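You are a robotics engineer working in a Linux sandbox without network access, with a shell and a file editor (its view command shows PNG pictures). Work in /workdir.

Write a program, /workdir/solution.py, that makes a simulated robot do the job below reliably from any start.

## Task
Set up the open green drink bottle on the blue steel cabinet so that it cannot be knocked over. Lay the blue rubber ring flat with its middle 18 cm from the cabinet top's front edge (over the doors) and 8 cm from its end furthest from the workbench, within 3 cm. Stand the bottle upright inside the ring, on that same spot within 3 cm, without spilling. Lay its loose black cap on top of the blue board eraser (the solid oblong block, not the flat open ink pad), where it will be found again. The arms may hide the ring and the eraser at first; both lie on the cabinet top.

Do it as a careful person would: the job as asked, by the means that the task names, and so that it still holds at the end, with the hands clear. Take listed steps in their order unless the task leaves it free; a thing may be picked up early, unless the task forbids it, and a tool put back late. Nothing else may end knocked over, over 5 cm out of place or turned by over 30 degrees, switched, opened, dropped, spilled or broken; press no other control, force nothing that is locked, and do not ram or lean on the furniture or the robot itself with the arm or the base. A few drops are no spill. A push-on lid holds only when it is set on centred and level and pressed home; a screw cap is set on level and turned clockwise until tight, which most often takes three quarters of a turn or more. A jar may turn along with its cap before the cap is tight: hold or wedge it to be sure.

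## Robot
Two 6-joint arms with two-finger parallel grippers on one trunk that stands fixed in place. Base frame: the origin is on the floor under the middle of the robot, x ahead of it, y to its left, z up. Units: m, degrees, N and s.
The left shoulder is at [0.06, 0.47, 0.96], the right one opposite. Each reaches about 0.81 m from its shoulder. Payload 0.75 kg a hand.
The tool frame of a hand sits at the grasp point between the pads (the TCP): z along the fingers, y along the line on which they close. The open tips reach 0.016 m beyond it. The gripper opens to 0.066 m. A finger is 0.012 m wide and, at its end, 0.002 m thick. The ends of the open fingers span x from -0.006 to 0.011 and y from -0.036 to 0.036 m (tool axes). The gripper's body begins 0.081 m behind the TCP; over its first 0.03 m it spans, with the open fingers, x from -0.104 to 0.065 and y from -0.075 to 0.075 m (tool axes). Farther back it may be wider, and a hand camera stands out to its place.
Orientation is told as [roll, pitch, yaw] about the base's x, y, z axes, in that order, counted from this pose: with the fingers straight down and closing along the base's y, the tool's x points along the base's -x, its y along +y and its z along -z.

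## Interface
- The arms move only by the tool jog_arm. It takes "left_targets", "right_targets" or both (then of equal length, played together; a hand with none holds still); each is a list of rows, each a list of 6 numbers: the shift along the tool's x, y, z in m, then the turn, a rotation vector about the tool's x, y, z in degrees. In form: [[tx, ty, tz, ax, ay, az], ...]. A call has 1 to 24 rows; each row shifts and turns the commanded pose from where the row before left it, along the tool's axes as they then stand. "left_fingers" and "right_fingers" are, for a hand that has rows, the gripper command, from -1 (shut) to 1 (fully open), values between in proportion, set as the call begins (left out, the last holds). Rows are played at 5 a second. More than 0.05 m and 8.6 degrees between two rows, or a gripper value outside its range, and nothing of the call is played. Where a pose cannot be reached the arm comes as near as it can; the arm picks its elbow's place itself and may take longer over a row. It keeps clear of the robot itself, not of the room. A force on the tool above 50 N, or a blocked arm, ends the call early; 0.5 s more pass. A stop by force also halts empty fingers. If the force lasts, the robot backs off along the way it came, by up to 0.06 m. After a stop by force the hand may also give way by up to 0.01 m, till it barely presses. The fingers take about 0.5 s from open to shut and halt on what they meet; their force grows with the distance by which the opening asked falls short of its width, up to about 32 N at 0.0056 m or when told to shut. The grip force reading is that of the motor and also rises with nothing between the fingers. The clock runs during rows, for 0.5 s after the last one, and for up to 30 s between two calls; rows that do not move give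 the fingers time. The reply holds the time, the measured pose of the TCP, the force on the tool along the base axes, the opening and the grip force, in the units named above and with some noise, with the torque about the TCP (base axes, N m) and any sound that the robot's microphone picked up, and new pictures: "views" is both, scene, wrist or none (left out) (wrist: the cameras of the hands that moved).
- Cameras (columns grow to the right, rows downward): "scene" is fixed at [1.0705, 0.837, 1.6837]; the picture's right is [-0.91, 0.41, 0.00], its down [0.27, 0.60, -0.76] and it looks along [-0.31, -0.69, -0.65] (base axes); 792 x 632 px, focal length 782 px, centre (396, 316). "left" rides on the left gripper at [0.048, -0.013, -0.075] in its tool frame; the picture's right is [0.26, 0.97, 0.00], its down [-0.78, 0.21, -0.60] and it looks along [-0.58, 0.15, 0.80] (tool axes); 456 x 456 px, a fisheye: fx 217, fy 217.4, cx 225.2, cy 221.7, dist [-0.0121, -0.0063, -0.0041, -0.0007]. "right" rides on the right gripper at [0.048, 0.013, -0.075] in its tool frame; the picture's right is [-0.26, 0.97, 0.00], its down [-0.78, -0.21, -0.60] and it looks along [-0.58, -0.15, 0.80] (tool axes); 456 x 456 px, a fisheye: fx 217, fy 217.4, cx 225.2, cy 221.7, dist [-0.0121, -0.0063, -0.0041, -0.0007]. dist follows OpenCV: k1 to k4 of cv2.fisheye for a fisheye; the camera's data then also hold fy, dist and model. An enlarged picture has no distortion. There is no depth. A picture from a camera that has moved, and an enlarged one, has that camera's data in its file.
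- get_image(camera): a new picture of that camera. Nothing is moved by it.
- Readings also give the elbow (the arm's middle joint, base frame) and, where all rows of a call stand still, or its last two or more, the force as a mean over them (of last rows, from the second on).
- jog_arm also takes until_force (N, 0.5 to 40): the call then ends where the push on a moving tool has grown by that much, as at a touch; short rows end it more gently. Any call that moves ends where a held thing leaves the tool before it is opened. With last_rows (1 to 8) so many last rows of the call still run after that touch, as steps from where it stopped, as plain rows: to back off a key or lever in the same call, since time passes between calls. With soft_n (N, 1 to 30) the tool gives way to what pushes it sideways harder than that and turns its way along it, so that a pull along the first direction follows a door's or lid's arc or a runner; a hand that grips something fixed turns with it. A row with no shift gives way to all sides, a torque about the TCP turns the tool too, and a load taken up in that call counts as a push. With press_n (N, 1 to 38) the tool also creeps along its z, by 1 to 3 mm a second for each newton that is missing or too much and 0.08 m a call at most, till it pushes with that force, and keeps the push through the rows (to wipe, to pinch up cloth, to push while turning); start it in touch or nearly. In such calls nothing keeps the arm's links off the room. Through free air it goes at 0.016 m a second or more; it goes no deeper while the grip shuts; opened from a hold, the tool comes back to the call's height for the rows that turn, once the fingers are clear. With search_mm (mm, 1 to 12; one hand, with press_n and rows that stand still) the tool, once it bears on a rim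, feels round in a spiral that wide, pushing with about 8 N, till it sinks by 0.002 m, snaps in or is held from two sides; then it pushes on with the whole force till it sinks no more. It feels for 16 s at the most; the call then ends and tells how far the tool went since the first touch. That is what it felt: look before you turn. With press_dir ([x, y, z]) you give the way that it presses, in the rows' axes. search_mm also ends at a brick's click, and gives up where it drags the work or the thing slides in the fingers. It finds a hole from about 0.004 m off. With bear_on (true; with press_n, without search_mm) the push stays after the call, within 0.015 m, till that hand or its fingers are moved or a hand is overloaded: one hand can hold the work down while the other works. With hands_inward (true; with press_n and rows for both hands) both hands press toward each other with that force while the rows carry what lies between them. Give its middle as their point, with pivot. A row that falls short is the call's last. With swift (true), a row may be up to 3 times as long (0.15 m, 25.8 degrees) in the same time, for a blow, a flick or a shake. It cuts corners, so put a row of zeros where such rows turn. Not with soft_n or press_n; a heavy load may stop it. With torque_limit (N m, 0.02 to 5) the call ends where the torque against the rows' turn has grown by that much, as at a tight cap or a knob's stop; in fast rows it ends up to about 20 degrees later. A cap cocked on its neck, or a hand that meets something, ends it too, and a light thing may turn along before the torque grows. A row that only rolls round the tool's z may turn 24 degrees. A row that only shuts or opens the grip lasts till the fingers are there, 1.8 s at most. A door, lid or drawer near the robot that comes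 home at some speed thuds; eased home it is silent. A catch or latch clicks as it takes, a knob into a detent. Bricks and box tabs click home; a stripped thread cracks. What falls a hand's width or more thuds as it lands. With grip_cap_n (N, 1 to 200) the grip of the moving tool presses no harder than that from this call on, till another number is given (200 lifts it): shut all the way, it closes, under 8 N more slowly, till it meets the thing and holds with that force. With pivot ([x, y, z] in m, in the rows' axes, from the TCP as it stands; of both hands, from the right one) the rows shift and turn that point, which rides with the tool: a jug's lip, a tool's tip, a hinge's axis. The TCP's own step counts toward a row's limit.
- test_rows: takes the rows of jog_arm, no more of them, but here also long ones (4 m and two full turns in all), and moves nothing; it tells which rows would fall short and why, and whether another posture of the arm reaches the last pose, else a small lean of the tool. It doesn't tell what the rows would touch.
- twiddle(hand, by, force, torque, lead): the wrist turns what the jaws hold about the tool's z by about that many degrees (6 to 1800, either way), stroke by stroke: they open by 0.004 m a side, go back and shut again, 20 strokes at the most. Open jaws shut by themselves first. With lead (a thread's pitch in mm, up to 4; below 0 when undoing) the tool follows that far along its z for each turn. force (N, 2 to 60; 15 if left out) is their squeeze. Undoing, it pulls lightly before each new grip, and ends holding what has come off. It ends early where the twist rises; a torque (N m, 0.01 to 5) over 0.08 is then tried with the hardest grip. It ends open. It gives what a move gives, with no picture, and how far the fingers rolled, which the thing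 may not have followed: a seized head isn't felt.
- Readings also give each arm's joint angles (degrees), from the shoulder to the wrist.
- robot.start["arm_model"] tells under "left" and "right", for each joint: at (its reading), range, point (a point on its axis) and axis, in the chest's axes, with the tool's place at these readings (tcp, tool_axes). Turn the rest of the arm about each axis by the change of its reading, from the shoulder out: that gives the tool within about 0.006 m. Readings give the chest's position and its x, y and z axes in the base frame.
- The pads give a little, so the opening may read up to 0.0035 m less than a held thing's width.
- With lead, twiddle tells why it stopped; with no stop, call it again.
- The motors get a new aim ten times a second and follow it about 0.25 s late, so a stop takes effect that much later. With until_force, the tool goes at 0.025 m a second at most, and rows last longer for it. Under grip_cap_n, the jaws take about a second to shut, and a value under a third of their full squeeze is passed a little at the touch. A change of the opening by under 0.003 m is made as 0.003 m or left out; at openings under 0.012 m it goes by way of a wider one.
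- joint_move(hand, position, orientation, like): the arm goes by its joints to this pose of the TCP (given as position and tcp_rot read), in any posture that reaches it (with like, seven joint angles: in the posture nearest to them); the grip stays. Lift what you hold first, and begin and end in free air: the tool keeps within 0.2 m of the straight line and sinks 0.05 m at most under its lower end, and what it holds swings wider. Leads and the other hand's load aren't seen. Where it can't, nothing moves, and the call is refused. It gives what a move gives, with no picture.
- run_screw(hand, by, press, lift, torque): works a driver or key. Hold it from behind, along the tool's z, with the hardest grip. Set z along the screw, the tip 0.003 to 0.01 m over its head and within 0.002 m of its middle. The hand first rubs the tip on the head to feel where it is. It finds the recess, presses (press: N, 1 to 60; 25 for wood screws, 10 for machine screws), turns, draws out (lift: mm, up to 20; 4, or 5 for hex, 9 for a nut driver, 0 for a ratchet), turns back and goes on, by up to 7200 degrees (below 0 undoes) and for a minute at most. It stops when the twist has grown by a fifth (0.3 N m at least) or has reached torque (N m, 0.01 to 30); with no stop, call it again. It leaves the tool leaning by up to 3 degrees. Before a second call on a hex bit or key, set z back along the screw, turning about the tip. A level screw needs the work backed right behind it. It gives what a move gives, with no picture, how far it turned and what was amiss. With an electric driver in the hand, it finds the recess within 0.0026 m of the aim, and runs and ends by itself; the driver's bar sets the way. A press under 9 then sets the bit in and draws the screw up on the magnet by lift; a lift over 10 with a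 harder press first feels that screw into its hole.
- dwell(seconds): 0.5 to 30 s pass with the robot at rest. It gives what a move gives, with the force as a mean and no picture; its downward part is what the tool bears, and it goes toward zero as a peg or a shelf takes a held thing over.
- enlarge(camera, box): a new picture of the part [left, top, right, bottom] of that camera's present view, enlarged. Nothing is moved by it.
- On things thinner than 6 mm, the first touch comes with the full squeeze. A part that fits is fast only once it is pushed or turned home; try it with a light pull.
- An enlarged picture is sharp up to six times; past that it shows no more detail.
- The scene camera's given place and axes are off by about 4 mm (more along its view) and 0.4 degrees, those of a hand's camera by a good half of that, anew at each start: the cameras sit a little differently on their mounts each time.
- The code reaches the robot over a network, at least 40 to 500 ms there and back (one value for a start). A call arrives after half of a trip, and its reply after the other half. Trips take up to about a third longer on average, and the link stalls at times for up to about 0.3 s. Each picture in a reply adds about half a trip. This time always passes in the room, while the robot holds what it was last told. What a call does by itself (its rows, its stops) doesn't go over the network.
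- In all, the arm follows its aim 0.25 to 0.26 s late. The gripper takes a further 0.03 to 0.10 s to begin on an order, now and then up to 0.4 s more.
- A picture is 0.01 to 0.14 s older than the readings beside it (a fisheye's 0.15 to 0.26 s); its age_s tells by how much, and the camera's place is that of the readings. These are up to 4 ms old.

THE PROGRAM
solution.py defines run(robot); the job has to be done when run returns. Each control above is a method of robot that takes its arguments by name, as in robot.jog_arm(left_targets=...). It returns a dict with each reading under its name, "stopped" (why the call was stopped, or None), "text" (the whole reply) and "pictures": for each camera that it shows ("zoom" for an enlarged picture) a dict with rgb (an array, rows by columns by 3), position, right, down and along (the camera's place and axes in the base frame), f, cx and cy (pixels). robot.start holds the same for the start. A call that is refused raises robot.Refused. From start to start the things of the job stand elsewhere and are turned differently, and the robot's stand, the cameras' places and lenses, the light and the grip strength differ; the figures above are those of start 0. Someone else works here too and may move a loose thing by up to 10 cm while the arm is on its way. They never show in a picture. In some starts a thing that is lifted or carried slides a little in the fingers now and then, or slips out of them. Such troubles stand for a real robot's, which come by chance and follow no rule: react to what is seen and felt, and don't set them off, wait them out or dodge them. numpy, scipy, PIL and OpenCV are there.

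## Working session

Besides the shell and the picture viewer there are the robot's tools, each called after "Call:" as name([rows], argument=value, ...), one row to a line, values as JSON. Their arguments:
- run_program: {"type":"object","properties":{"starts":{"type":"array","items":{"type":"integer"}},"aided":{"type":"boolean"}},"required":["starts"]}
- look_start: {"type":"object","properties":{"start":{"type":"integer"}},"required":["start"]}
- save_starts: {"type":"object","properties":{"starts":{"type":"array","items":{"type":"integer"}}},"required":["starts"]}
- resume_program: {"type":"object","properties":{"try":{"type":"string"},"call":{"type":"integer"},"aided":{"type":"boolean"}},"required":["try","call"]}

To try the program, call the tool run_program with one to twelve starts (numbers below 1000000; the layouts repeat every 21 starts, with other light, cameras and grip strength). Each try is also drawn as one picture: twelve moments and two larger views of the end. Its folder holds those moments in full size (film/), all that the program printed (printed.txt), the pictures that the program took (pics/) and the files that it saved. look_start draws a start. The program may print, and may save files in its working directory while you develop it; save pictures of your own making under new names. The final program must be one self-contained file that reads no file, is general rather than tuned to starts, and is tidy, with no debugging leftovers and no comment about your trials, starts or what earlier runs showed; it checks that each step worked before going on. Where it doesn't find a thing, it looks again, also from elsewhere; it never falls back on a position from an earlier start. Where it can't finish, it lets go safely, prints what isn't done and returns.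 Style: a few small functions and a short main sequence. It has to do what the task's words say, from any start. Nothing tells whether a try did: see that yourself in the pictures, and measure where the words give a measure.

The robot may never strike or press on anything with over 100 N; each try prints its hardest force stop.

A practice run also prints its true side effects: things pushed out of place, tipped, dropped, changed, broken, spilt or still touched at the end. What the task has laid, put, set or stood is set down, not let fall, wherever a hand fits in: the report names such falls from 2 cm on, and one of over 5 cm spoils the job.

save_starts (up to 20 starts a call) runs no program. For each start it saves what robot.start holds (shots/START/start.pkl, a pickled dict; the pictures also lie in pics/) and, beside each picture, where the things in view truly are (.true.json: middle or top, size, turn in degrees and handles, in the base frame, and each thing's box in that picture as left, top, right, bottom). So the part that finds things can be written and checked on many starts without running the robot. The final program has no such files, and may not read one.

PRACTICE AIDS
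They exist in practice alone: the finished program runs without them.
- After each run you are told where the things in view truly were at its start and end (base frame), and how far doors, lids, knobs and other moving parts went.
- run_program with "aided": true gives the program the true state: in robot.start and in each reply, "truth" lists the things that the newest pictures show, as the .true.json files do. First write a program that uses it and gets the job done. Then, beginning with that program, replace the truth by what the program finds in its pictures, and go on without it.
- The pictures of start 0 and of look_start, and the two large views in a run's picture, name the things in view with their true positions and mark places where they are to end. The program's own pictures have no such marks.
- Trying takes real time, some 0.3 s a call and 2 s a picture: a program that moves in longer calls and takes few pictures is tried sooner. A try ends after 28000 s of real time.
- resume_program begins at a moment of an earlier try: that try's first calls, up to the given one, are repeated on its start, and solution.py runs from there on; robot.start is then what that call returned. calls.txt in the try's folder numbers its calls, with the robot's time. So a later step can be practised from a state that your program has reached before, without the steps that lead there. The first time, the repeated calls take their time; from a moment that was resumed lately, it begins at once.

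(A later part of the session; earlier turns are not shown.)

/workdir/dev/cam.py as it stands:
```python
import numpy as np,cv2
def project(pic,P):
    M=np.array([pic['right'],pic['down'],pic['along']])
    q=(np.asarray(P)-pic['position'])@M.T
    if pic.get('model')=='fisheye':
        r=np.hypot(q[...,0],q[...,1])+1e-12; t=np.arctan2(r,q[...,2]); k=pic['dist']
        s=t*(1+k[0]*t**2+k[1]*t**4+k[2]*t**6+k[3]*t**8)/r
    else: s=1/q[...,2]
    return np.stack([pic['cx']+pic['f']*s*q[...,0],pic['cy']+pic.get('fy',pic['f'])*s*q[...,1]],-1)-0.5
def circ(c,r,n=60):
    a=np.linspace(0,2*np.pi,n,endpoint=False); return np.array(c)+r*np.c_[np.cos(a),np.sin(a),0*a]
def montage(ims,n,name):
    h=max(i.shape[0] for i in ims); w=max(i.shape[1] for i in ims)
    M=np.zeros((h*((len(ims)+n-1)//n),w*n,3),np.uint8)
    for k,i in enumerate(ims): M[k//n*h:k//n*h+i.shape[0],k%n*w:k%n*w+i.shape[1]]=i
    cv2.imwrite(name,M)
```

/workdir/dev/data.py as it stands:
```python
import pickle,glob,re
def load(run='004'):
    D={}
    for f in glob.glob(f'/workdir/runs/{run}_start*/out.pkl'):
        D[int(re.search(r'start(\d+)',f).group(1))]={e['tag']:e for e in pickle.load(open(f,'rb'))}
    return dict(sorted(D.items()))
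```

View /workdir/dev/a.png

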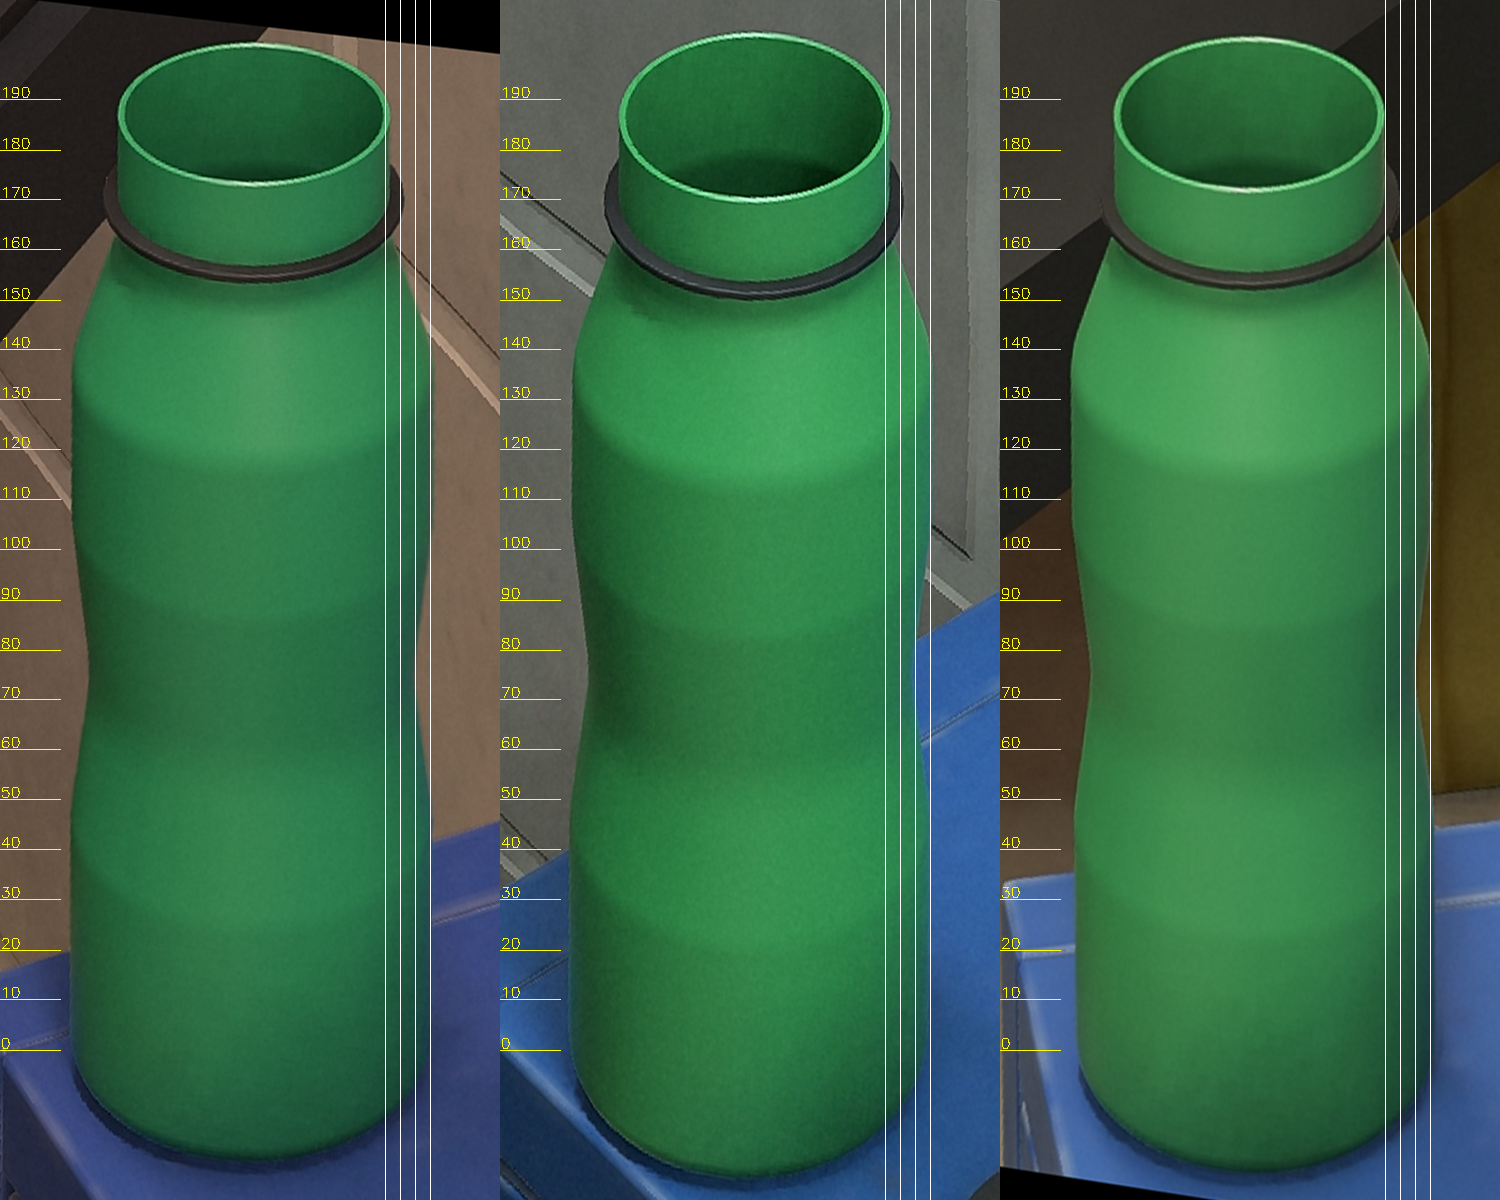

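```bash
mkdir -p /workdir/dev/src; cd /workdir/dev; cat > src/a_vision.py <<'E'
import cv2
import numpy as np
from scipy import ndimage
from scipy.spatial.transform import Rotation

UP = np.array([0.0, 0.0, 1.0])


def unit(v):
    return v / (np.linalg.norm(v, axis=-1, keepdims=True) + 1e-12)


def turn(vector):
    """The matrix of a rotation vector in degrees."""
    return Rotation.from_rotvec(vector, degrees=True).as_matrix()


def grid(*spans):
    """All combinations of the given (half range, step) spans, as rows."""
    axes = [np.arange(-round(half / step), round(half / step) + 1) * step for half, step in spans]
    return np.stack(np.meshgrid(*axes, indexing="ij"), -1).reshape(-1, len(axes))


class Shape:
    """A profile of (outward, height) points in mm, swept round a point or a rectangle."""

    def __init__(self, name, colour, profile, core=(0, 0)):
        self.name, self.colour = name, colour
        self.profile = np.array(profile, float) / 1000
        self.core = np.array(core, float) / 1000
        self.height = self.profile[:, 1].max()
        self.radius = self.profile[:, 0].max() + np.linalg.norm(self.core)
        self.mesh = self._sweep()
        along = np.roll(self.mesh, -1, 0) - self.mesh
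        self.normals = unit(np.cross(along[:, :-1] + along[:, 1:], np.diff(self.mesh, axis=1)))

    def _sweep(self):
        def subdivide(points, step):
            parts = [np.linspace(a, b, int(np.linalg.norm((b - a)[:2]) / step) + 1, endpoint=False)
                     for a, b in zip(points[:-1], points[1:])]
            return np.vstack(parts + [points[-1:]])
        angles = np.radians(np.arange(2.5, 365, 5))
        outward = np.c_[np.cos(angles), np.sin(angles)]
        path = subdivide(np.c_[np.sign(outward) * self.core, outward], 0.004)[:-1]
        profile = subdivide(self.profile, 0.004)
        xy = path[:, None, :2] + path[:, None, 2:] * profile[None, :, :1]
        return np.dstack([xy, np.broadcast_to(profile[:, 1], xy.shape[:2])])

    def distance(self, points):
        """Signed distance from points in the shape's own frame to its surface."""
        outward = np.linalg.norm(np.maximum(np.abs(points[..., :2]) - self.core, 0), axis=-1)
        q = np.stack([outward + 1e-6, points[..., 2]], -1)[..., None, :] - self.profile[:-1]
        side = np.diff(self.profile, axis=0)
        share = np.clip((q * side).sum(-1) / (side * side).sum(-1), 0, 1)
        gap = np.linalg.norm(q - share[..., None] * side, axis=-1).min(-1)
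        spanned = (q[..., 1] > 0) != (q[..., 1] > side[:, 1])
        crossed = spanned & ((q[..., 1] * side[:, 0] - q[..., 0] * side[:, 1]) * side[:, 1] > 0)
        return np.where(crossed.sum(-1) % 2, -gap, gap)

    def outline(self, eye):
        """Middles and spans of the silhouette and crease pieces visible from an eye."""
        mesh, normals = self.mesh, self.normals
        front = ((eye - mesh[:, :-1]) * normals).sum(-1) > 0
        sharp = (normals[:, :-1] * normals[:, 1:]).sum(-1) < 0.3
        i, j = np.nonzero((front[:, :-1] != front[:, 1:]) | (front[:, 1:] & sharp))
        k, m = np.nonzero(front != np.roll(front, 1, 0))
        first = np.vstack([mesh[i, j + 1], mesh[k, m]])
        second = np.vstack([mesh[(i + 1) % len(mesh), j + 1], mesh[k, m + 1]])
        middles, spans = (first + second) / 2, second - first
        rays = middles + np.geomspace(0.004, 0.12, 14)[:, None, None] * unit(eye - middles)
        seen = (self.distance(rays).min(0) > -0.0003) & (np.linalg.norm(spans, axis=1) > 0.0012)
        return middles[seen], spans[seen]


_TUBE = np.radians(np.arange(0, 361, 15))
RING = Shape("ring", "blue", np.c_[52 + 11 * np.sin(_TUBE), 11 - 11 * np.cos(_TUBE)])
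BOTTLE = Shape("bottle", "green", [
    (0, 0), (33, 0), (35.2, 1), (36, 4), (36, 45), (32.5, 75), (36, 105), (36, 135), (27, 166), (27, 168.5),
    (29.2, 168.5), (30, 170), (29.2, 171.5), (27, 171.5), (27, 187.6), (0, 187.6)])
CAP = Shape("cap", "black", [(0, 0), (30, 0), (30, 15.6), (0, 15.6)])
ERASER = Shape("eraser", "blue", [(0, 0), (3, 0), (3, 8), (5, 11), (5, 26), (4.3, 28.3), (2.5, 29.7), (0, 30)],
               core=(21, 56))
TOP = Shape("cabinet top", "blue", [(0, -1), (1, -1), (1, 0), (0, 0)], core=(369, 219))


class Thing:
    """A shape at a place (the middle of its foot) with its axes."""

    def __init__(self, shape, place, axes=np.eye(3)):
        self.shape, self.place, self.axes = shape, np.array(place, float), axes
        self.support = 0.0

    def at(self, height):
        return self.place + self.axes[:, 2] * height

    def lean(self):
        return np.degrees(np.arccos(min(1.0, self.axes[2, 2])))

    def moved(self, shift, rotation=(0, 0, 0)):
        return Thing(self.shape, self.place + shift, turn(rotation) @ self.axes)

    def distance(self, points):
        return self.shape.distance((points - self.place) @ self.axes)

    def outline(self, eye):
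        middles, spans = self.shape.outline((eye - self.place) @ self.axes)
        return middles @ self.axes.T + self.place, spans @ self.axes.T


class View:
    """A picture together with its camera."""

    def __init__(self, picture):
        self.data = picture
        self.eye = np.array(picture["position"], float)
        self.axes = np.array([picture["right"], picture["down"], picture["along"]], float).T
        self.rgb = cv2.GaussianBlur(picture["rgb"].astype(np.float32), (0, 0), 0.8)
        self.valid = np.ones(self.rgb.shape[:2], np.float32)

    def project(self, points):
        data, q = self.data, (points - self.eye) @ self.axes
        if data.get("model") == "fisheye":
            off = np.hypot(q[..., 0], q[..., 1]) + 1e-9
            angle = np.arctan2(off, q[..., 2])
            scale = angle * np.polyval([*data["dist"][::-1], 1], np.minimum(angle, 1.4) ** 2) / off
        else:
            scale = 1 / np.maximum(q[..., 2], 0.01)
        focal = np.array([data["f"], data.get("fy", data["f"])])
        return q[..., :2] * scale[..., None] * focal + [data["cx"] - 0.5, data["cy"] - 0.5]

    def pixel_size(self, point):
        return np.linalg.norm(point - self.eye) / self.data["f"]

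    def across(self, points, spans):
        """Picture normals of outline pieces, and how long the pieces appear."""
        step = self.project(points + spans / 2) - self.project(points - spans / 2)
        return unit(step[:, ::-1] * [1, -1]), np.linalg.norm(step, axis=1)


def sample(image, pixels):
    """Interpolated image values at a table of pixel positions; zero outside the image."""
    pixels = np.clip(pixels, -9, 9999).astype(np.float32)
    return np.concatenate([cv2.remap(image, pixels[i:i + 30000], None, cv2.INTER_LINEAR)
                           for i in range(0, len(pixels), 30000)])


def visible_outline(view, thing, hiders=()):
    points, spans = thing.outline(view.eye)
    seen = sample(view.valid, view.project(points)[None])[0] > 0.99
    for hider in hiders:
        rays = points + np.arange(0.002, 0.25, 0.008)[:, None, None] * unit(view.eye - points)
        seen &= hider.distance(rays).min(0) > 0.002
    return points[seen], spans[seen]


def edge_offsets(view, pixels, normals, reach):
    """For each outline pixel, the way along its normal to the clearest edge nearby, and that edge's contrast."""
    steps = np.arange(-reach - 2, reach + 2.1, 0.5)
    line = pixels[:, None] + steps[:, None] * normals[:, None]
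    sideways = (normals[:, ::-1] * [1, -1])[:, None]
    colours = sum(sample(view.rgb, line + k * sideways) for k in (-2, -1, 0, 1, 2)) / 5
    slope = np.linalg.norm(colours[:, 2:] - colours[:, :-2], axis=-1)
    steps = steps[2:-2]
    before, here, after = slope[:, :-2], slope[:, 1:-1], slope[:, 2:]
    merit = np.sqrt(here) * (here >= before) * (here >= after) * np.exp(-(steps / reach) ** 2)
    pick = np.arange(len(pixels)), merit.argmax(1)
    fine = (after - before)[pick] / ((2 * here - before - after)[pick] + 1e-6) / 4
    return steps[pick[1]] + np.clip(fine, -0.25, 0.25), here[pick] * (merit[pick] > 0)


def fit(view, guess, slack, reach=0.004, hiders=()):
    """Pull a thing's outline onto the picture's edges. slack: the doubt in its x, y, z (m) and turns (degrees)."""
    slack = np.array(slack, float)
    state, thing = np.zeros(6), guess.moved(0)
    pixel = view.pixel_size(guess.at(guess.shape.height / 2))
    for reach_px in np.geomspace(max(reach / pixel, 3), max(0.0008 / pixel, 2), 8):
        points, spans = visible_outline(view, thing, hiders)
        if len(points) < 20:
            return guess.moved(0)
        pixels = view.project(points)
        normals, lengths = view.across(points, spans)
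        offsets, contrast = edge_offsets(view, pixels, normals, reach_px)
        motions = [*np.eye(3), *(np.radians(np.cross(axis, points - thing.place)) for axis in np.eye(3))]
        effect = np.stack([((view.project(points + 1e-5 * m) - pixels) * normals).sum(1) * 1e5
                           for m in motions], 1) * slack
        trust, step = lengths / lengths.mean() * np.clip(contrast / 6, 0, 1) ** 2, np.zeros(6)
        for spread in np.geomspace(reach_px, reach_px / 4, 5):
            weighted = effect.T * (0.2 * trust / (1 + ((offsets - effect @ step) / spread) ** 2) ** 2)
            step = np.linalg.solve(weighted @ effect + np.eye(6), weighted @ offsets - state)
        state += step
        thing = guess.moved((state * slack)[:3], (state * slack)[3:])
    on_edge = (np.abs(offsets - effect @ step) < reach_px / 2.5) & (contrast > 3)
    thing.support = float(np.average(on_edge, weights=lengths))
    thing.dbg = points, offsets - effect @ step, contrast, normals  #DEV
    return thing
E
cat > t1.py <<'E'
import sys,time; sys.path.insert(0,'src')
from a_vision import *
from data import *
from cam import montage
np.set_printoptions(precision=1,suppress=True,linewidth=200)
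def draw(view,things,k=1):
    im=cv2.resize(view.data['rgb'][:,:,::-1].copy(),None,fx=k,fy=k,interpolation=cv2.INTER_CUBIC)
    for t in things:
        if t is None or not hasattr(t,'dbg'): continue
        P,r,c,_=t.dbg
        for u,rr,cc in zip(view.project(P),r,c):
            cv2.circle(im,tuple(np.round((u+.5)*k-.5).astype(int)),1,(0,255,255) if abs(rr)<1 and cc>3 else (0,0,255),-1)
    return im
if __name__=='__main__':
  D=load();ims=[];OUT={}
  for s,d in D.items():
    T=d['scene']['truth']
    v=View(d['z drink bottle']['pic']);im=v.rgb
    c0=np.array(T['drink bottle']['centre'])-[0,0,.094]
    g=((im[...,1]-np.maximum(im[...,0],im[...,2]))/(im[...,1]+10)>0.15)
    ys,xs=np.nonzero(ndimage.binary_opening(g,iterations=2))
    du=np.array([xs.mean(),ys.mean()])-v.project(c0+[0,0,.09])
    c=c0+v.axes[:,:2]@du*v.pixel_size(c0)
    t0=time.time()
    b=fit(v,Thing(BOTTLE,c),[.02,.02,.02,.5,.5,0],.006)
    b5=fit(v,b,[.02,.02,.02,5,5,0],.002)
    off=b.place-c0
    print(s,'%.2fs'%(time.time()-t0),off*1e3,'sup %.2f'%b.support,np.degrees(b.axes[:2,2]),'| 5dof',(b5.place-b.place)*1e3,np.degrees(b5.axes[:2,2]),end=' ')
    row=[draw(v,[b])];OUT[s]={'bottle':(v,b)}
    for n,S in (('ball ring',RING),('lid',CAP),('board eraser',ERASER)):
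        v=View(d['z '+n]['pic']);c=np.array(T[n]['centre']);c[2]=c0[2]
        t=fit(v,Thing(S,c+off,turn([0,0,T[n]['yaw']])),[.02,.02,.02,0,0,5*(S is ERASER)],.004)
        print('|',S.name,(t.place-c-off)*1e3,'%.2f'%t.support,end=' ');row.append(draw(v,[t]));OUT[s][S.name]=(v,t)
    print()
    if s in(0,7):ims+=[r[:,130:660] for r in row]
  montage(ims,4,'a.png'); pickle.dump(OUT,open('fits.pkl','wb'))
E
python3 t1.py
```

```text
0 0.11s [-9.8 -5.2  1.6] sup 0.72 [ 0.2 -0.2] | 5dof [-0.1 -0.1 -0.1] [ 0.2 -0.2] | ring [ 0.2 -2.8 -3.2] 0.49 | cap [-0.6 -1.  -3.6] 0.79 | eraser [-18.2 -35.  -36.3] 0.77 
1 0.11s [-6.9 -2.2  0.4] sup 0.67 [ 0.1 -0.2] | 5dof [-0.3 -0.3 -0.4] [ 0.1 -0.2] | ring [-0.5 -2.5 -3.8] 0.59 | cap [-2.1 -2.  -5.1] 0.69 | eraser [ 7.8 12.2 13.7] 0.68 
3 0.12s [ 5.6  8.5 -3. ] sup 0.83 [-0.2 -0. ] | 5dof [-0.   0.1  0.2] [-0.3 -0. ] | ring [  4.8  -5.8 -10.8] 0.46 | cap [ 1.  -2.9 -9.3] 0.61 | eraser [-0.2  3.2 -0.1] 0.73 
4 0.11s [-6.3 -6.6  9.6] sup 0.83 [ 0.1 -0.1] | 5dof [0.  0.2 0.2] [ 0.2 -0.1] | ring [2.7 5.8 2.4] 0.53 | cap [ 0.3  0.6 -2. ] 0.80 | eraser [ 3.2 11.7  4.8] 0.76 
5 0.11s [-4.   1.5 -7.2] sup 0.72 [ 0.3 -0.1] | 5dof [-0. -0. -0.] [ 0.3 -0.1] | ring [-1.3 -6.  -9.1] 0.55 | cap [-3.  -4.4 -9.2] 0.62 | eraser [3.7 3.4 4. ] 0.74 
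7 0.11s [24.3 -0.  -6.7] sup 0.71 [-0.9 -0.6] | 5dof [-0.9 -1.3 -1.5] [-1.1 -0.8] | ring [4.4 7.7 6.7] 0.44 | cap [-13.3 -16.6 -14. ] 0.78 | eraser [-10.3 -15.8 -13.5] 0.88 
8 0.12s [ 13.1   6.6 -10.8] sup 0.76 [-0.3 -0. ] | 5dof [-0.3 -0.2 -0.5] [-0.3 -0.1] | ring [ -4.5  -7.  -11.9] 0.38 | cap [-5.1 -1.6 -9.2] 0.59 | eraser [-1.1 -0.5 -3.4] 0.57 
10 0.12s [ 0.8 -2.3  9. ] sup 0.69 [ 0.1 -0.1] | 5dof [ 0.  -0.1 -0.1] [ 0.1 -0.1] | ring [-0.8  0.7  4.2] 0.66 | cap [ 1.6 -5.2 -7.7] 0.79 | eraser [ 1.3 -2.8 -2.3] 0.70 
12 0.12s [ 2.7  1.3 -8.4] sup 0.83 [ 0.  -0.1] | 5dof [-0.1 -0.2 -0.2] [ 0.  -0.1] | ring [ 0.6 -7.8 -8.2] 0.50 | cap [-1.  -5.6 -7.7] 0.68 | eraser [ 0.6  0.7 -0.7] 0.69 
13 0.11s [ 0.9 -4.  -4.1] sup 0.73 [ 0.2 -0.1] | 5dof [-0.1 -0.   0. ] [ 0.2 -0.1] | ring [ -3.2  -9.9 -12.7] 0.45 | cap [-3.5 -2.8 -7.3] 0.69 | eraser [2.9 4.6 1.6] 0.91 
15 0.11s [ 5.3 15.  -7.8] sup 0.72 [-0.6 -0.8] | 5dof [-1.3 -1.  -1.7] [-0.9 -1.1] | ring [ 9.6 12.3 11. ] 0.31 | cap [-16.2 -14.8 -15.4] 0.66 | eraser [ -9.9 -10.4 -10. ] 0.75 
16 0.11s [-13.2 -13.9   0. ] sup 0.81 [0.3 0.1] | 5dof [-0.   0.3  0.3] [0.3 0.1] | ring [0.7 0.4 0.3] 0.59 | cap [ 1.   0.9 -1.7] 0.82 | eraser [0.9 6.4 1.8] 0.87 
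```

View /workdir/dev/a.png

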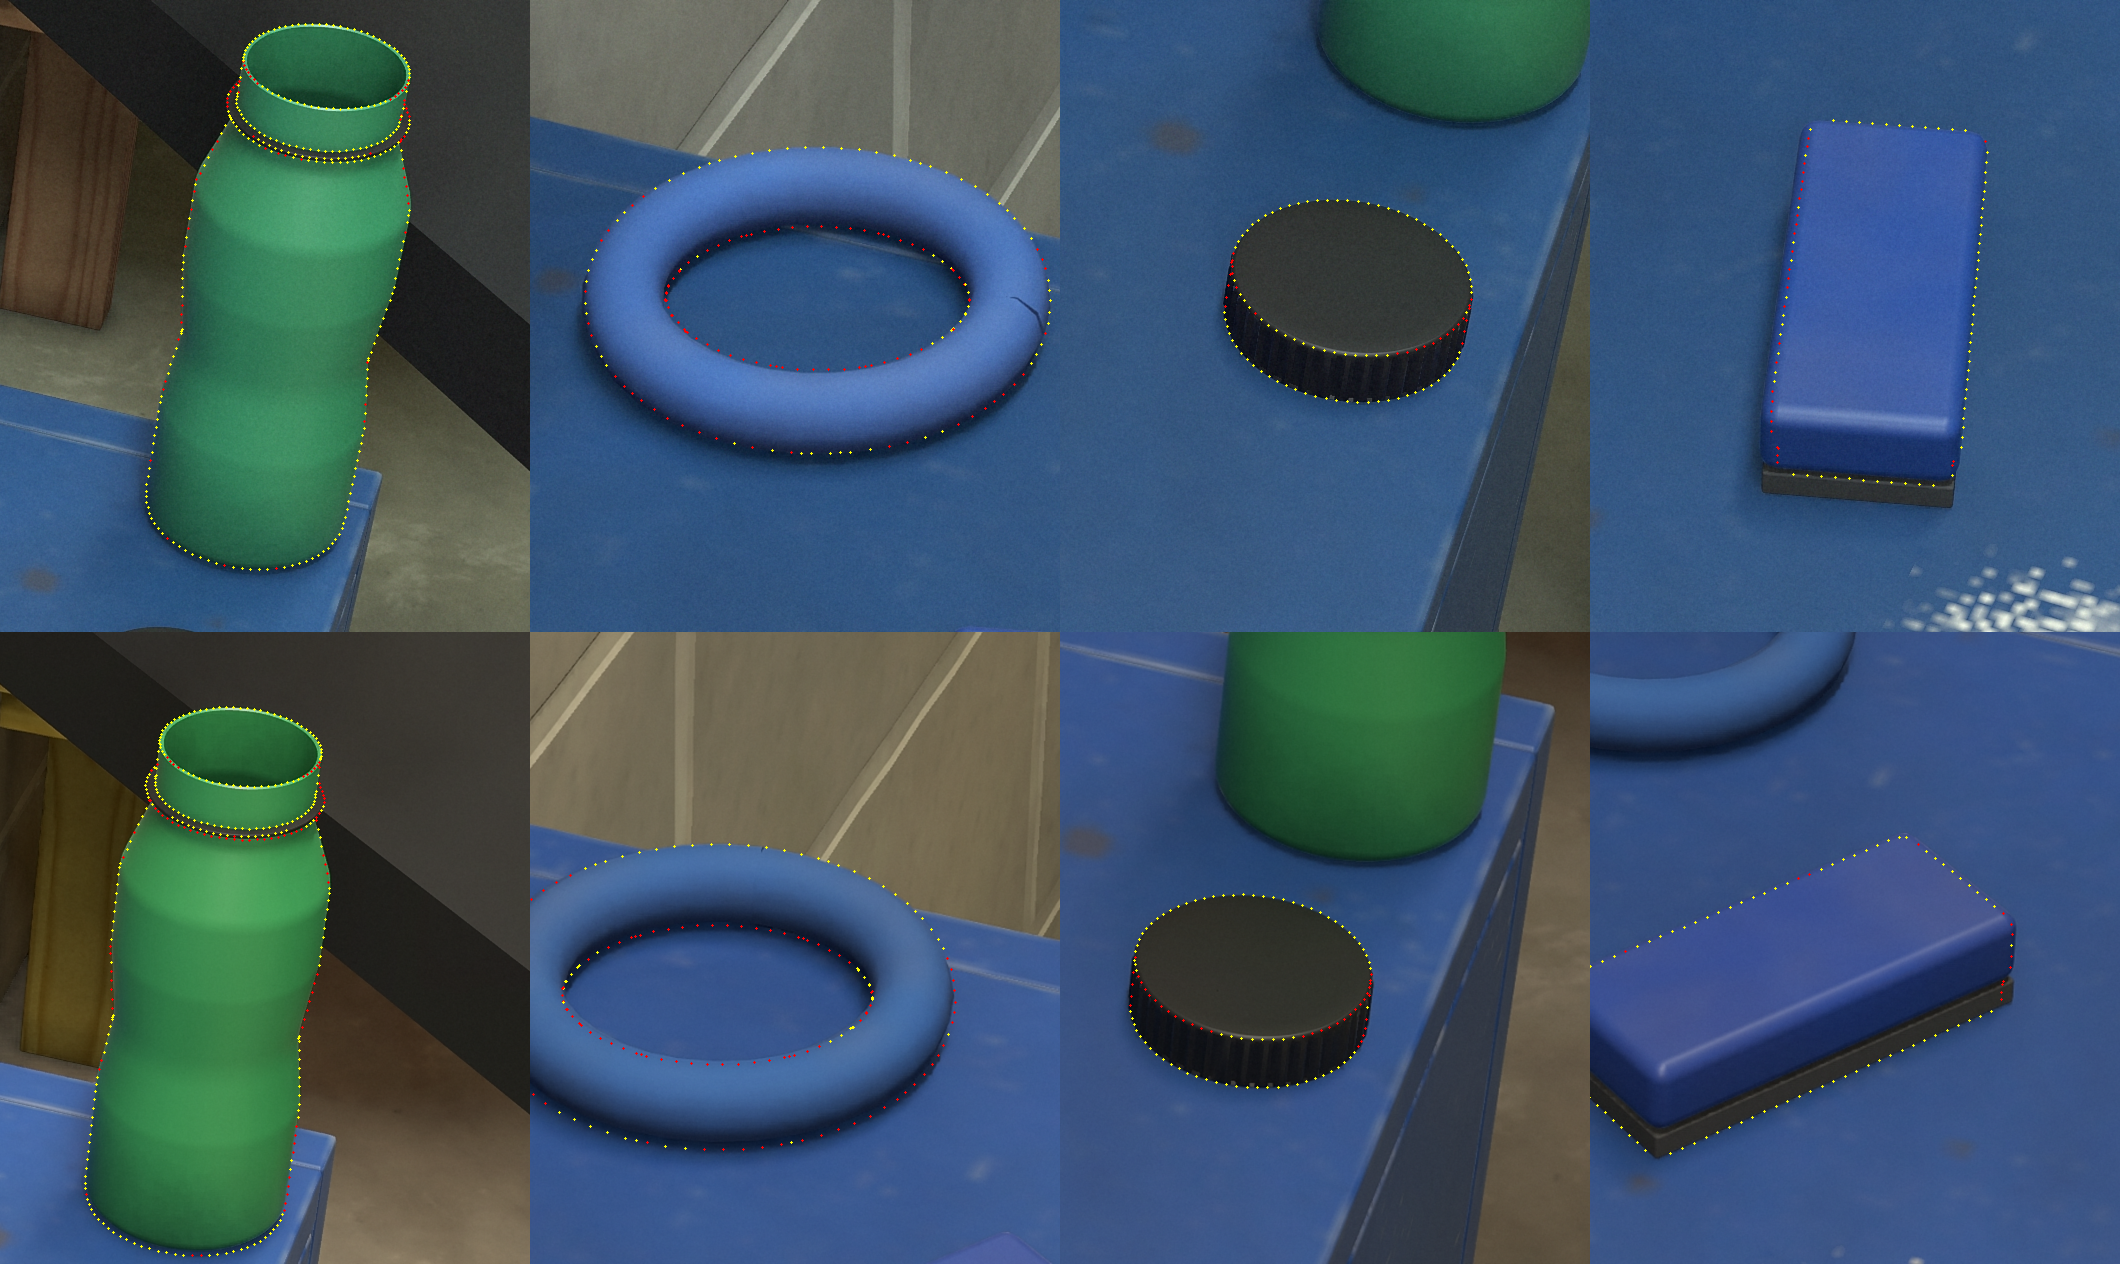

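```bash
cd /workdir/dev; python3 - <<'E'
from t1 import *
F=pickle.load(open('fits.pkl','rb'));ims=[]
for s in (0,7,13):
  for n,h,dx in (('bottle',0,0),('ring',.011,0)):
    v,t=F[s][n];u=v.project(t.at(h)).astype(int)
    im=v.rgb[max(u[1]-110,0):u[1]+(90 if n=='bottle' else 190),u[0]-(130 if n=='bottle' else 40):u[0]+(130 if n=='bottle' else 260)]
    ims.append(np.clip(im[:,:,::-1]*1.6,0,255).astype(np.uint8))
    l=np.log(im+8);c=l-l.mean(2,keepdims=True);c=c-np.median(c,axis=(0,1))
    ims.append(np.clip(128+c[:,:,::-1]*(150 if n=='bottle' else 500),0,255).astype(np.uint8))
    g=np.sqrt((cv2.Sobel(l,-1,1,0)**2+cv2.Sobel(l,-1,0,1)**2).sum(2))/8
    ims.append(np.repeat(np.clip(g*1500,0,255).astype(np.uint8)[...,None],3,2))
montage(ims,6,'a.png')
E
```

```text
(no output)
```

View /workdir/dev/a.png

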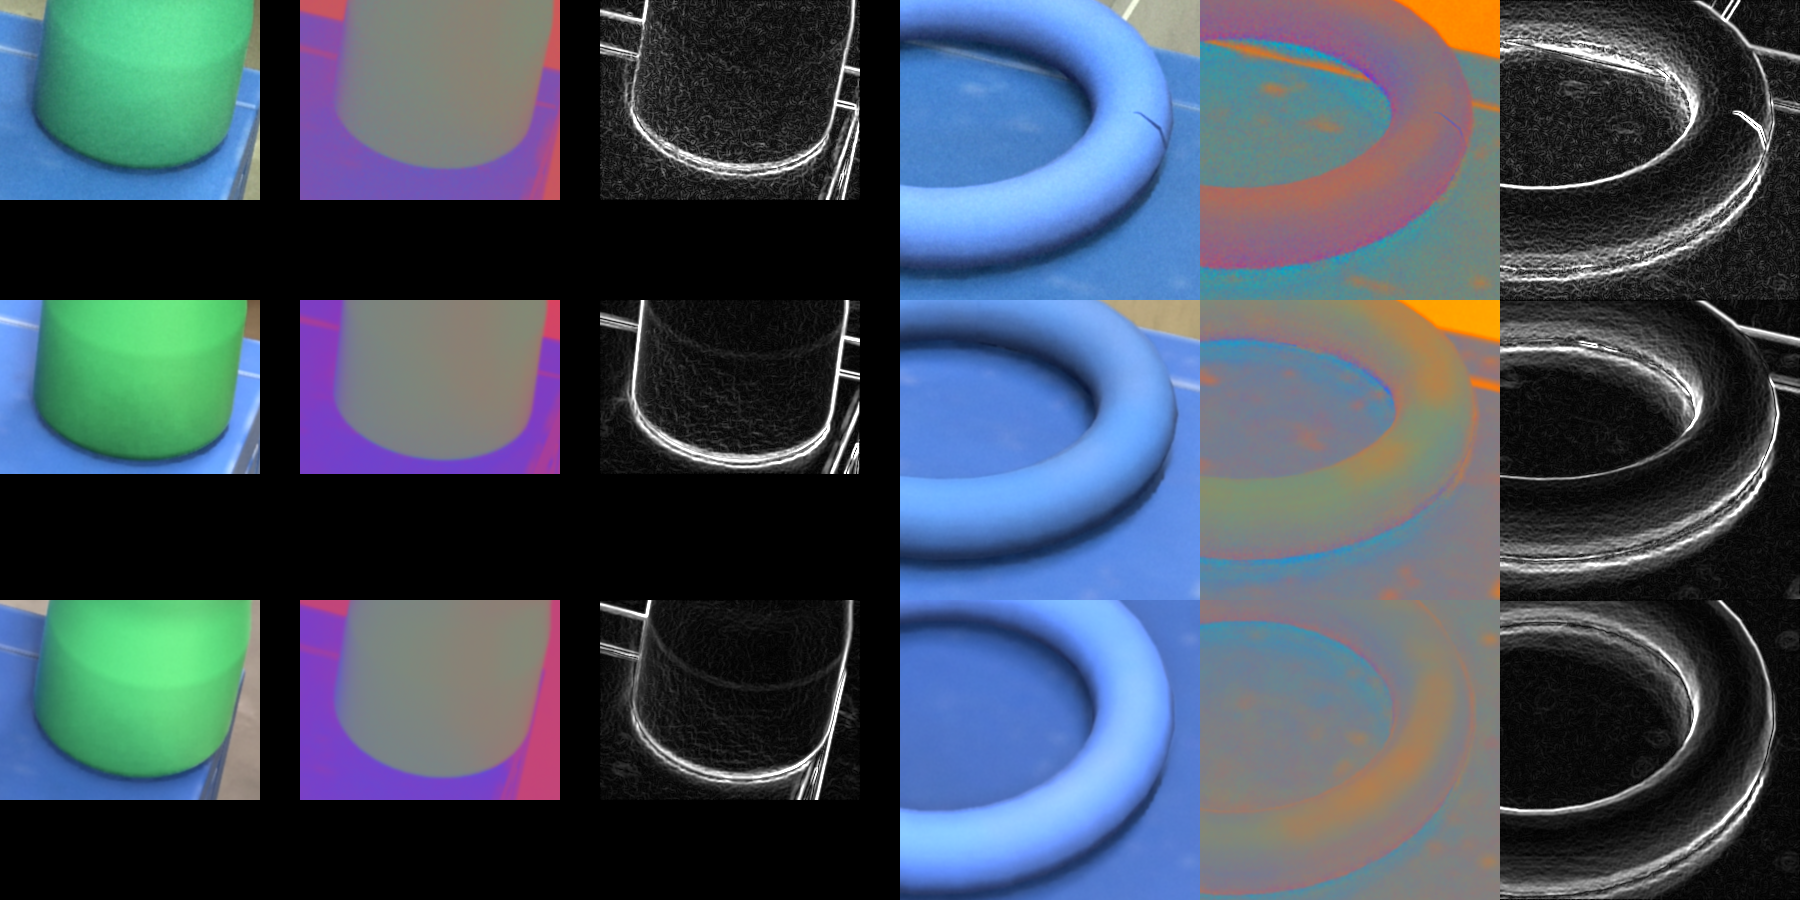

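```bash
cd /workdir/dev; python3 - <<'E'
s=open('src/a_vision.py').read()
s=s.replace('def edge_offsets(view, pixels, normals, reach):','''def colour_step(first, second, shadowed):
    """The contrast between colours; where a contact shadow may lie, brightness does not count."""
    change = second - first
    brightness = (change * unit(first + second + 16)).sum(-1) ** 2
    hue = np.maximum((change * change).sum(-1) - brightness, 0)
    return np.sqrt(6 * hue + brightness * ~shadowed)


def edge_offsets(view, pixels, normals, reach, shadowed):''')
s=s.replace("    slope = np.linalg.norm(colours[:, 2:] - colours[:, :-2], axis=-1)\n","""    slope = colour_step(colours[:, :-2], colours[:, 2:], shadowed[:, None])
    slope *= 100 / (colours.mean((1, 2))[:, None] + 30)
""")
s=s.replace("        offsets, contrast = edge_offsets(view, pixels, normals, reach_px)","""        shadowed = (points - thing.place) @ thing.axes[:, 2] < min(0.009, thing.shape.height - 0.005)
        offsets, contrast = edge_offsets(view, pixels, normals, reach_px, shadowed)""")
open('src/a_vision.py','w').write(s)
E
python3 t1.py | cut -c1-190
cat > cal.py <<'E'
from t1 import *
from scipy.optimize import least_squares
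F=pickle.load(open('fits.pkl','rb'))
def calib(name,mk,p0,fixed_scale,rounds=3,views=None):
    p=np.array(p0,float)
    for it in range(rounds):
        S=mk(p);obs=[]
        for v,t in (views or [F[s][name] for s in F]):
            t=fit(v,Thing(S,t.place,t.axes),[.02,.02,.02,1,1,0],.0015)
            P,r,c,n=t.dbg;ok=(np.abs(r)<3)&(c>4);P,r,n=P[ok],r[ok],n[ok]
            J=np.stack([(v.project(P+1e-5*m)-v.project(P))*1e5 for m in np.eye(3)],2)
            g=np.einsum('ni,nij->nj',n,J)   # px per m
            loc=(P-t.place)@t.axes;rad=np.hypot(loc[:,0],loc[:,1]);q=np.c_[rad,loc[:,2]]
            pr=S.profile;side=np.diff(pr,axis=0);d=q[:,None]-pr[:-1];sh=np.clip((d*side).sum(-1)/(side**2).sum(-1),0,1)
            k=np.linalg.norm(d-sh[...,None]*side,axis=-1).argmin(1);sh=sh[np.arange(len(k)),k][:,None]
            er=np.c_[loc[:,:2]/rad[:,None],0*rad]@t.axes.T;ez=t.axes[:,2]
            A=[]
            for i in range(len(p)):
                dp=mk(p+np.eye(len(p))[i]*.1).profile-pr;dq=(dp[k]*(1-sh)+dp[k+1]*sh)*10
                A.append(((er*dq[:,:1]+ez*dq[:,1:])*g).sum(1))
            B=np.c_[g*1e-3,np.stack([(np.radians(np.cross(a,P-t.place))*g).sum(1) for a in np.eye(3)[:2]],1)]
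            obs.append((np.array(A).T,B,r))
        def res(x): return np.concatenate([r-A@x[:len(p)]-B@x[len(p)+5*i:len(p)+5*i+5] for i,(A,B,r) in enumerate(obs)]+[x[:len(p)]*.3,x[len(p):].reshape(-1,5)[:,3:].ravel()*2])
        o=least_squares(res,np.zeros(len(p)+5*len(obs)),loss='cauchy',f_scale=.7)
        p+=o.x[:len(p)];print(name,np.round(p,2).tolist(),'med',np.median(np.abs(o.fun)).round(3))
    return p
if __name__=='__main__':
  T=np.radians(np.arange(0,361,15))
  calib('ring',lambda p:Shape('ring','blue',np.c_[52+p[0]*np.sin(T),p[1]-p[1]*np.cos(T)]),[10.6,10.6],0)
  calib('bottle',lambda p:Shape('bottle','green',[(0,0),(p[0],0),(36,p[1]),(36,p[2]),(p[3],p[4]),(36,p[5]),(36,p[6]),(p[7],p[8]),(p[7],p[9]),(p[10]-.8,p[9]),(p[10],(p[9]+p[11])/2),(p[10]-.8,p[11]),(p[7],p[11]),(p[7],p[12]),(0,p[12])]),[33.5,3,45,32.5,75,105,135,27,166,168.5,30,171.5,187.6],0)
  calib('cap',lambda p:Shape('cap','black',[(0,0),(30,0),(p[0],p[1]),(0,p[1])]),[29.8,15.6],0)
E
python3 cal.py
```

```text
0 0.13s [-10.3  -5.8   1.3] sup 0.71 [ 0.2 -0.1] | 5dof [-0.  0.  0.] [ 0.3 -0.1] | ring [3.7 3.  1.3] 0.69 | cap [-3.5 -4.7 -7.9] 0.83 | eraser [-2.1 -7.4 -3.7] 0.72 
1 0.12s [-6.8 -2.   0.8] sup 0.74 [ 0.2 -0.1] | 5dof [-0.1 -0.  -0.1] [ 0.2 -0.1] | ring [ 1.2 -0.2 -1.3] 0.81 | cap [ -5.8  -6.1 -10.5] 0.82 | eraser [ 0.  -3.1 -5.5] 0.61 
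3 0.12s [ 5.5  8.9 -2.5] sup 0.60 [-0.1 -0.3] | 5dof [ 0.  -0.1 -0.2] [-0.1 -0.4] | ring [ 2.5 -1.2 -5. ] 0.73 | cap [  2.8  -6.8 -17.2] 0.79 | eraser [ 12.6 -15.4 -31.4] 0.42 
4 0.12s [-6.7 -7.2  9.3] sup 0.80 [ 0.2 -0.1] | 5dof [0.  0.2 0.1] [ 0.2 -0. ] | ring [3.  6.6 2.8] 0.65 | cap [-1.9 -5.6 -6.7] 0.85 | eraser [2.3 5.9 0.6] 0.92 
5 0.12s [-3.9  1.5 -7.1] sup 0.77 [ 0.2 -0.1] | 5dof [-0.1 -0.  -0.1] [ 0.2 -0.1] | ring [ 0.  -3.5 -5.8] 0.82 | cap [ -6.5  -8.7 -16.7] 0.83 | eraser [ 1.3 -0.7 -2.7] 0.63 
7 0.12s [19.7 -6.1 -9.2] sup 0.76 [-0.4  0.1] | 5dof [-1.  -1.3 -1.3] [-0.5 -0. ] | ring [-1.3 -5.2 -4.5] 0.50 | cap [-13.5 -16.8 -17.5] 0.86 | eraser [-1.7 -2.  -3.3] 0.94 
8 0.12s [ 13.1   6.6 -10.5] sup 0.76 [-0.2 -0. ] | 5dof [-0.2 -0.1 -0.4] [-0.3 -0. ] | ring [ 0.2 -1.2 -3.4] 0.49 | cap [-10.9  -4.6 -18.5] 0.80 | eraser [-0.6 -0.  -2.8] 0.71 
10 0.12s [ 1.7 -5.1  8.4] sup 0.84 [-0.1  0.6] | 5dof [-0.2  0.6  1.3] [-0.2  0.8] | ring [-1.2  2.5  3.8] 0.68 | cap [  2.5  -5.5 -12.6] 0.90 | eraser [ 0.2  0.2 -1.3] 0.54 
12 0.12s [ 2.6  1.3 -8.3] sup 0.83 [0.1 0. ] | 5dof [0. 0. 0.] [0.1 0. ] | ring [ 1.1 -3.2 -3.9] 0.83 | cap [ -2.4 -11.3 -14.5] 0.88 | eraser [ 1.7 -3.9 -5.7] 0.71 
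13 0.12s [ 1.2 -3.9 -3.9] sup 0.77 [ 0.2 -0. ] | 5dof [0.1 0.1 0.3] [0.3 0. ] | ring [ 2.5  1.3 -1.2] 0.84 | cap [ -7.7  -7.2 -13.6] 0.86 | eraser [-3.8 -4.9 -9.8] 0.23 
15 0.12s [ -1.1   9.5 -10.8] sup 0.78 [ 0.1 -0.3] | 5dof [-1.6 -1.3 -1.7] [-0.  -0.4] | ring [-1.2 -3.  -4.9] 0.39 | cap [-18.5 -16.5 -21. ] 0.85 | eraser [-4.8 -6.7 -8.8] 0.81 
16 0.12s [-13.3 -12.1   1.5] sup 0.83 [0.4 0.2] | 5dof [-0.   1.1  1.1] [0.4 0.4] | ring [0.4 3.2 1.7] 0.65 | cap [  1.2 -10.1 -10.4] 0.83 | eraser [ 1.5  1.7 -1.6] 0.76 
ring [10.76, 10.63] med 0.533
ring [10.87, 10.68] med 0.518
ring [10.93, 10.69] med 0.506
bottle [34.19, 2.5, 46.46, 32.3, 74.13, 106.89, 136.75, 27.15, 162.65, 167.86, 30.06, 170.46, 186.18] med 0.251
bottle [34.55, 2.27, 46.13, 32.26, 74.01, 106.74, 136.82, 27.15, 162.37, 168.04, 30.08, 170.64, 186.17] med 0.18
bottle [34.68, 2.24, 46.02, 32.24, 73.93, 106.6, 136.71, 27.14, 162.28, 167.96, 30.08, 170.54, 186.07] med 0.174
cap [29.75, 15.25] med 0.33
cap [29.75, 15.21] med 0.327
cap [29.76, 15.22] med 0.326
```

```bash
cd /workdir/dev; python3 - <<'E'
s=open('src/a_vision.py').read()
a=s.index('RING = Shape');b=s.index('ERASER = Shape')
s=s[:a]+'''RING = Shape("ring", "blue", np.c_[52 + 10.8 * np.sin(_TUBE), 10.7 - 10.7 * np.cos(_TUBE)])
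BOTTLE = Shape("bottle", "green", [
    (0, 0), (32, 0), (34.7, 1.5), (36, 3.7), (36, 47.5), (32.25, 75.4), (36, 108), (36, 138.2), (27.15, 163.8),
    (27.15, 169.5), (29.3, 169.5), (30.1, 170.7), (29.3, 172), (27.15, 172), (27.15, 187.6), (0, 187.6)])
CAP = Shape("cap", "black", [(0, 0), (29.8, 0), (29.6, 15.3), (0, 15.3)])
'''+s[b:]
open('src/a_vision.py','w').write(s)
E
python3 t1.py | sed 's/| 5dof[^|]*//' | cut -c1-150
python3 - <<'E'
from t1 import *
D=load();ims=[]
# resample the fingers' inner faces (planes y=+-0.033 in the tool frame), averaged over starts
for tag in ('ring','cap'):
  for y in (-.033,.033):
    acc=[]
    for s,d in D.items():
        e=d[tag];v=View(e['pic'])
        x,z=np.meshgrid(np.arange(-.03,.04,.0002),np.arange(.03,-.07,-.0002))
        P=e['p']+np.stack([x,0*x+y,z],-1)@e['R'].T
        acc.append(sample(v.rgb,v.project(P)))
        if y>0 and s<4: print(s,tag,(v.eye-e['p'])@e['R']*1e3,e['pic']['f'],e['pic']['cx'],e['pic']['cy'])
    for a in (acc[0],acc[3],np.median(acc,0)):
        o=np.clip(255*(a/200)**.6,0,255).astype(np.uint8)[:,:,::-1].copy()
        for zz in range(-60,30,10):
            for xx in range(-20,40,10): cv2.circle(o,((xx+30)*5,(30-zz)*5),3 if xx==zz==0 else 1,(0,255,255),-1)
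        ims.append(o)
montage(ims,6,'a.png')
E
```

```text
0 0.14s [-7.4 -2.5  4. ] sup 0.93 [0.4 0.2] | ring [2.6 3.7 2. ] 0.82 | cap [ 0.4  0.2 -1.2] 0.83 | eraser [ 2.   1.5 -2. ] 0.91 
1 0.12s [-4.9  0.1  2.4] sup 0.90 [ 0.2 -0.1] | ring [ 0.7  0.5 -0. ] 0.80 | cap [-1.2 -1.1 -2.4] 0.86 | eraser [-1.5 -4.7 -6.6] 0.61 
3 0.12s [ 5.7  8.1 -4.9] sup 0.85 [-0.2 -0.2] | ring [1.4 1.2 0.3] 0.69 | cap [-0.2 -0.2 -1.8] 0.79 | eraser [-0.4  3.7  1.9] 0.77 
4 0.12s [-5.  -3.2 11.7] sup 0.97 [0.4 0.3] | ring [2.6 8.6 4.5] 0.70 | cap [1.1 2.5 0.5] 0.86 | eraser [ 0.6  1.9 -1.7] 0.92 
5 0.12s [-3.6  2.  -7.7] sup 0.89 [ 0.  -0.4] | ring [ 0.2 -2.5 -3.2] 0.68 | cap [-1.8 -2.8 -4.5] 0.82 | eraser [ 1.  -1.1 -2.1] 0.61 
7 0.12s [20.1 -5.5 -9.7] sup 0.95 [-0.4  0.1] | ring [-1.1 -4.7 -2.7] 0.72 | cap [-6.  -7.  -6.6] 0.89 | eraser [-2.1 -2.5 -2.8] 0.94 
8 0.11s [ 13.5   6.8 -11.4] sup 0.89 [-0.5 -0.2] | ring [-0.8 -2.6 -3.4] 0.49 | cap [-4.6 -1.2 -6.3] 0.83 | eraser [-1.  -0.2 -2. ] 0.71 
10 0.12s [ 1.6 -4.9  7.5] sup 0.89 [-0.1  0.5] | ring [-1.2  2.6  5.5] 0.72 | cap [-0.4  0.4 -0.5] 0.85 | eraser [ 0.3  0.  -0.5] 0.54 
12 0.12s [ 2.9  2.2 -8.4] sup 0.90 [-0.  -0.3] | ring [ 0.7 -2.9 -2.6] 0.77 | cap [-0.5 -4.4 -4.5] 0.88 | eraser [ 1.4 -4.8 -5.5] 0.71 
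13 0.12s [ 2.5 -2.5 -3. ] sup 0.89 [ 0.1 -0.1] | ring [2.  2.  0.4] 0.70 | cap [-2.8 -1.9 -4.3] 0.91 | eraser [ 0.4  1.7 -1.8] 0.72 
15 0.12s [ -0.8   9.7 -11.5] sup 0.96 [ 0.  -0.3] | ring [3.3 2.4 2.1] 0.41 | cap [-6.2 -6.2 -7.2] 0.86 | eraser [-5.1 -7.  -8.2] 0.82 
16 0.12s [-13.2  -9.5   3. ] sup 0.97 [0.4 0.4] | ring [-0.4  6.   4.2] 0.71 | cap [ 0.7  0.3 -1. ] 0.85 | eraser [ 1.4 -0.6 -2.8] 0.79 
0 ring [ 47.4  11.7 -73.7] 217.0 225.2 221.7
1 ring [ 47.2  12.  -74.3] 217.0 225.2 221.7
3 ring [ 46.9  11.8 -74.2] 217.0 225.2 221.7
0 cap [ 47.5 -12.6 -74.9] 217.0 225.2 221.7
1 cap [ 47.1 -12.8 -75. ] 217.0 225.2 221.7
3 cap [ 47.5 -12.4 -74.8] 217.0 225.2 221.7
```

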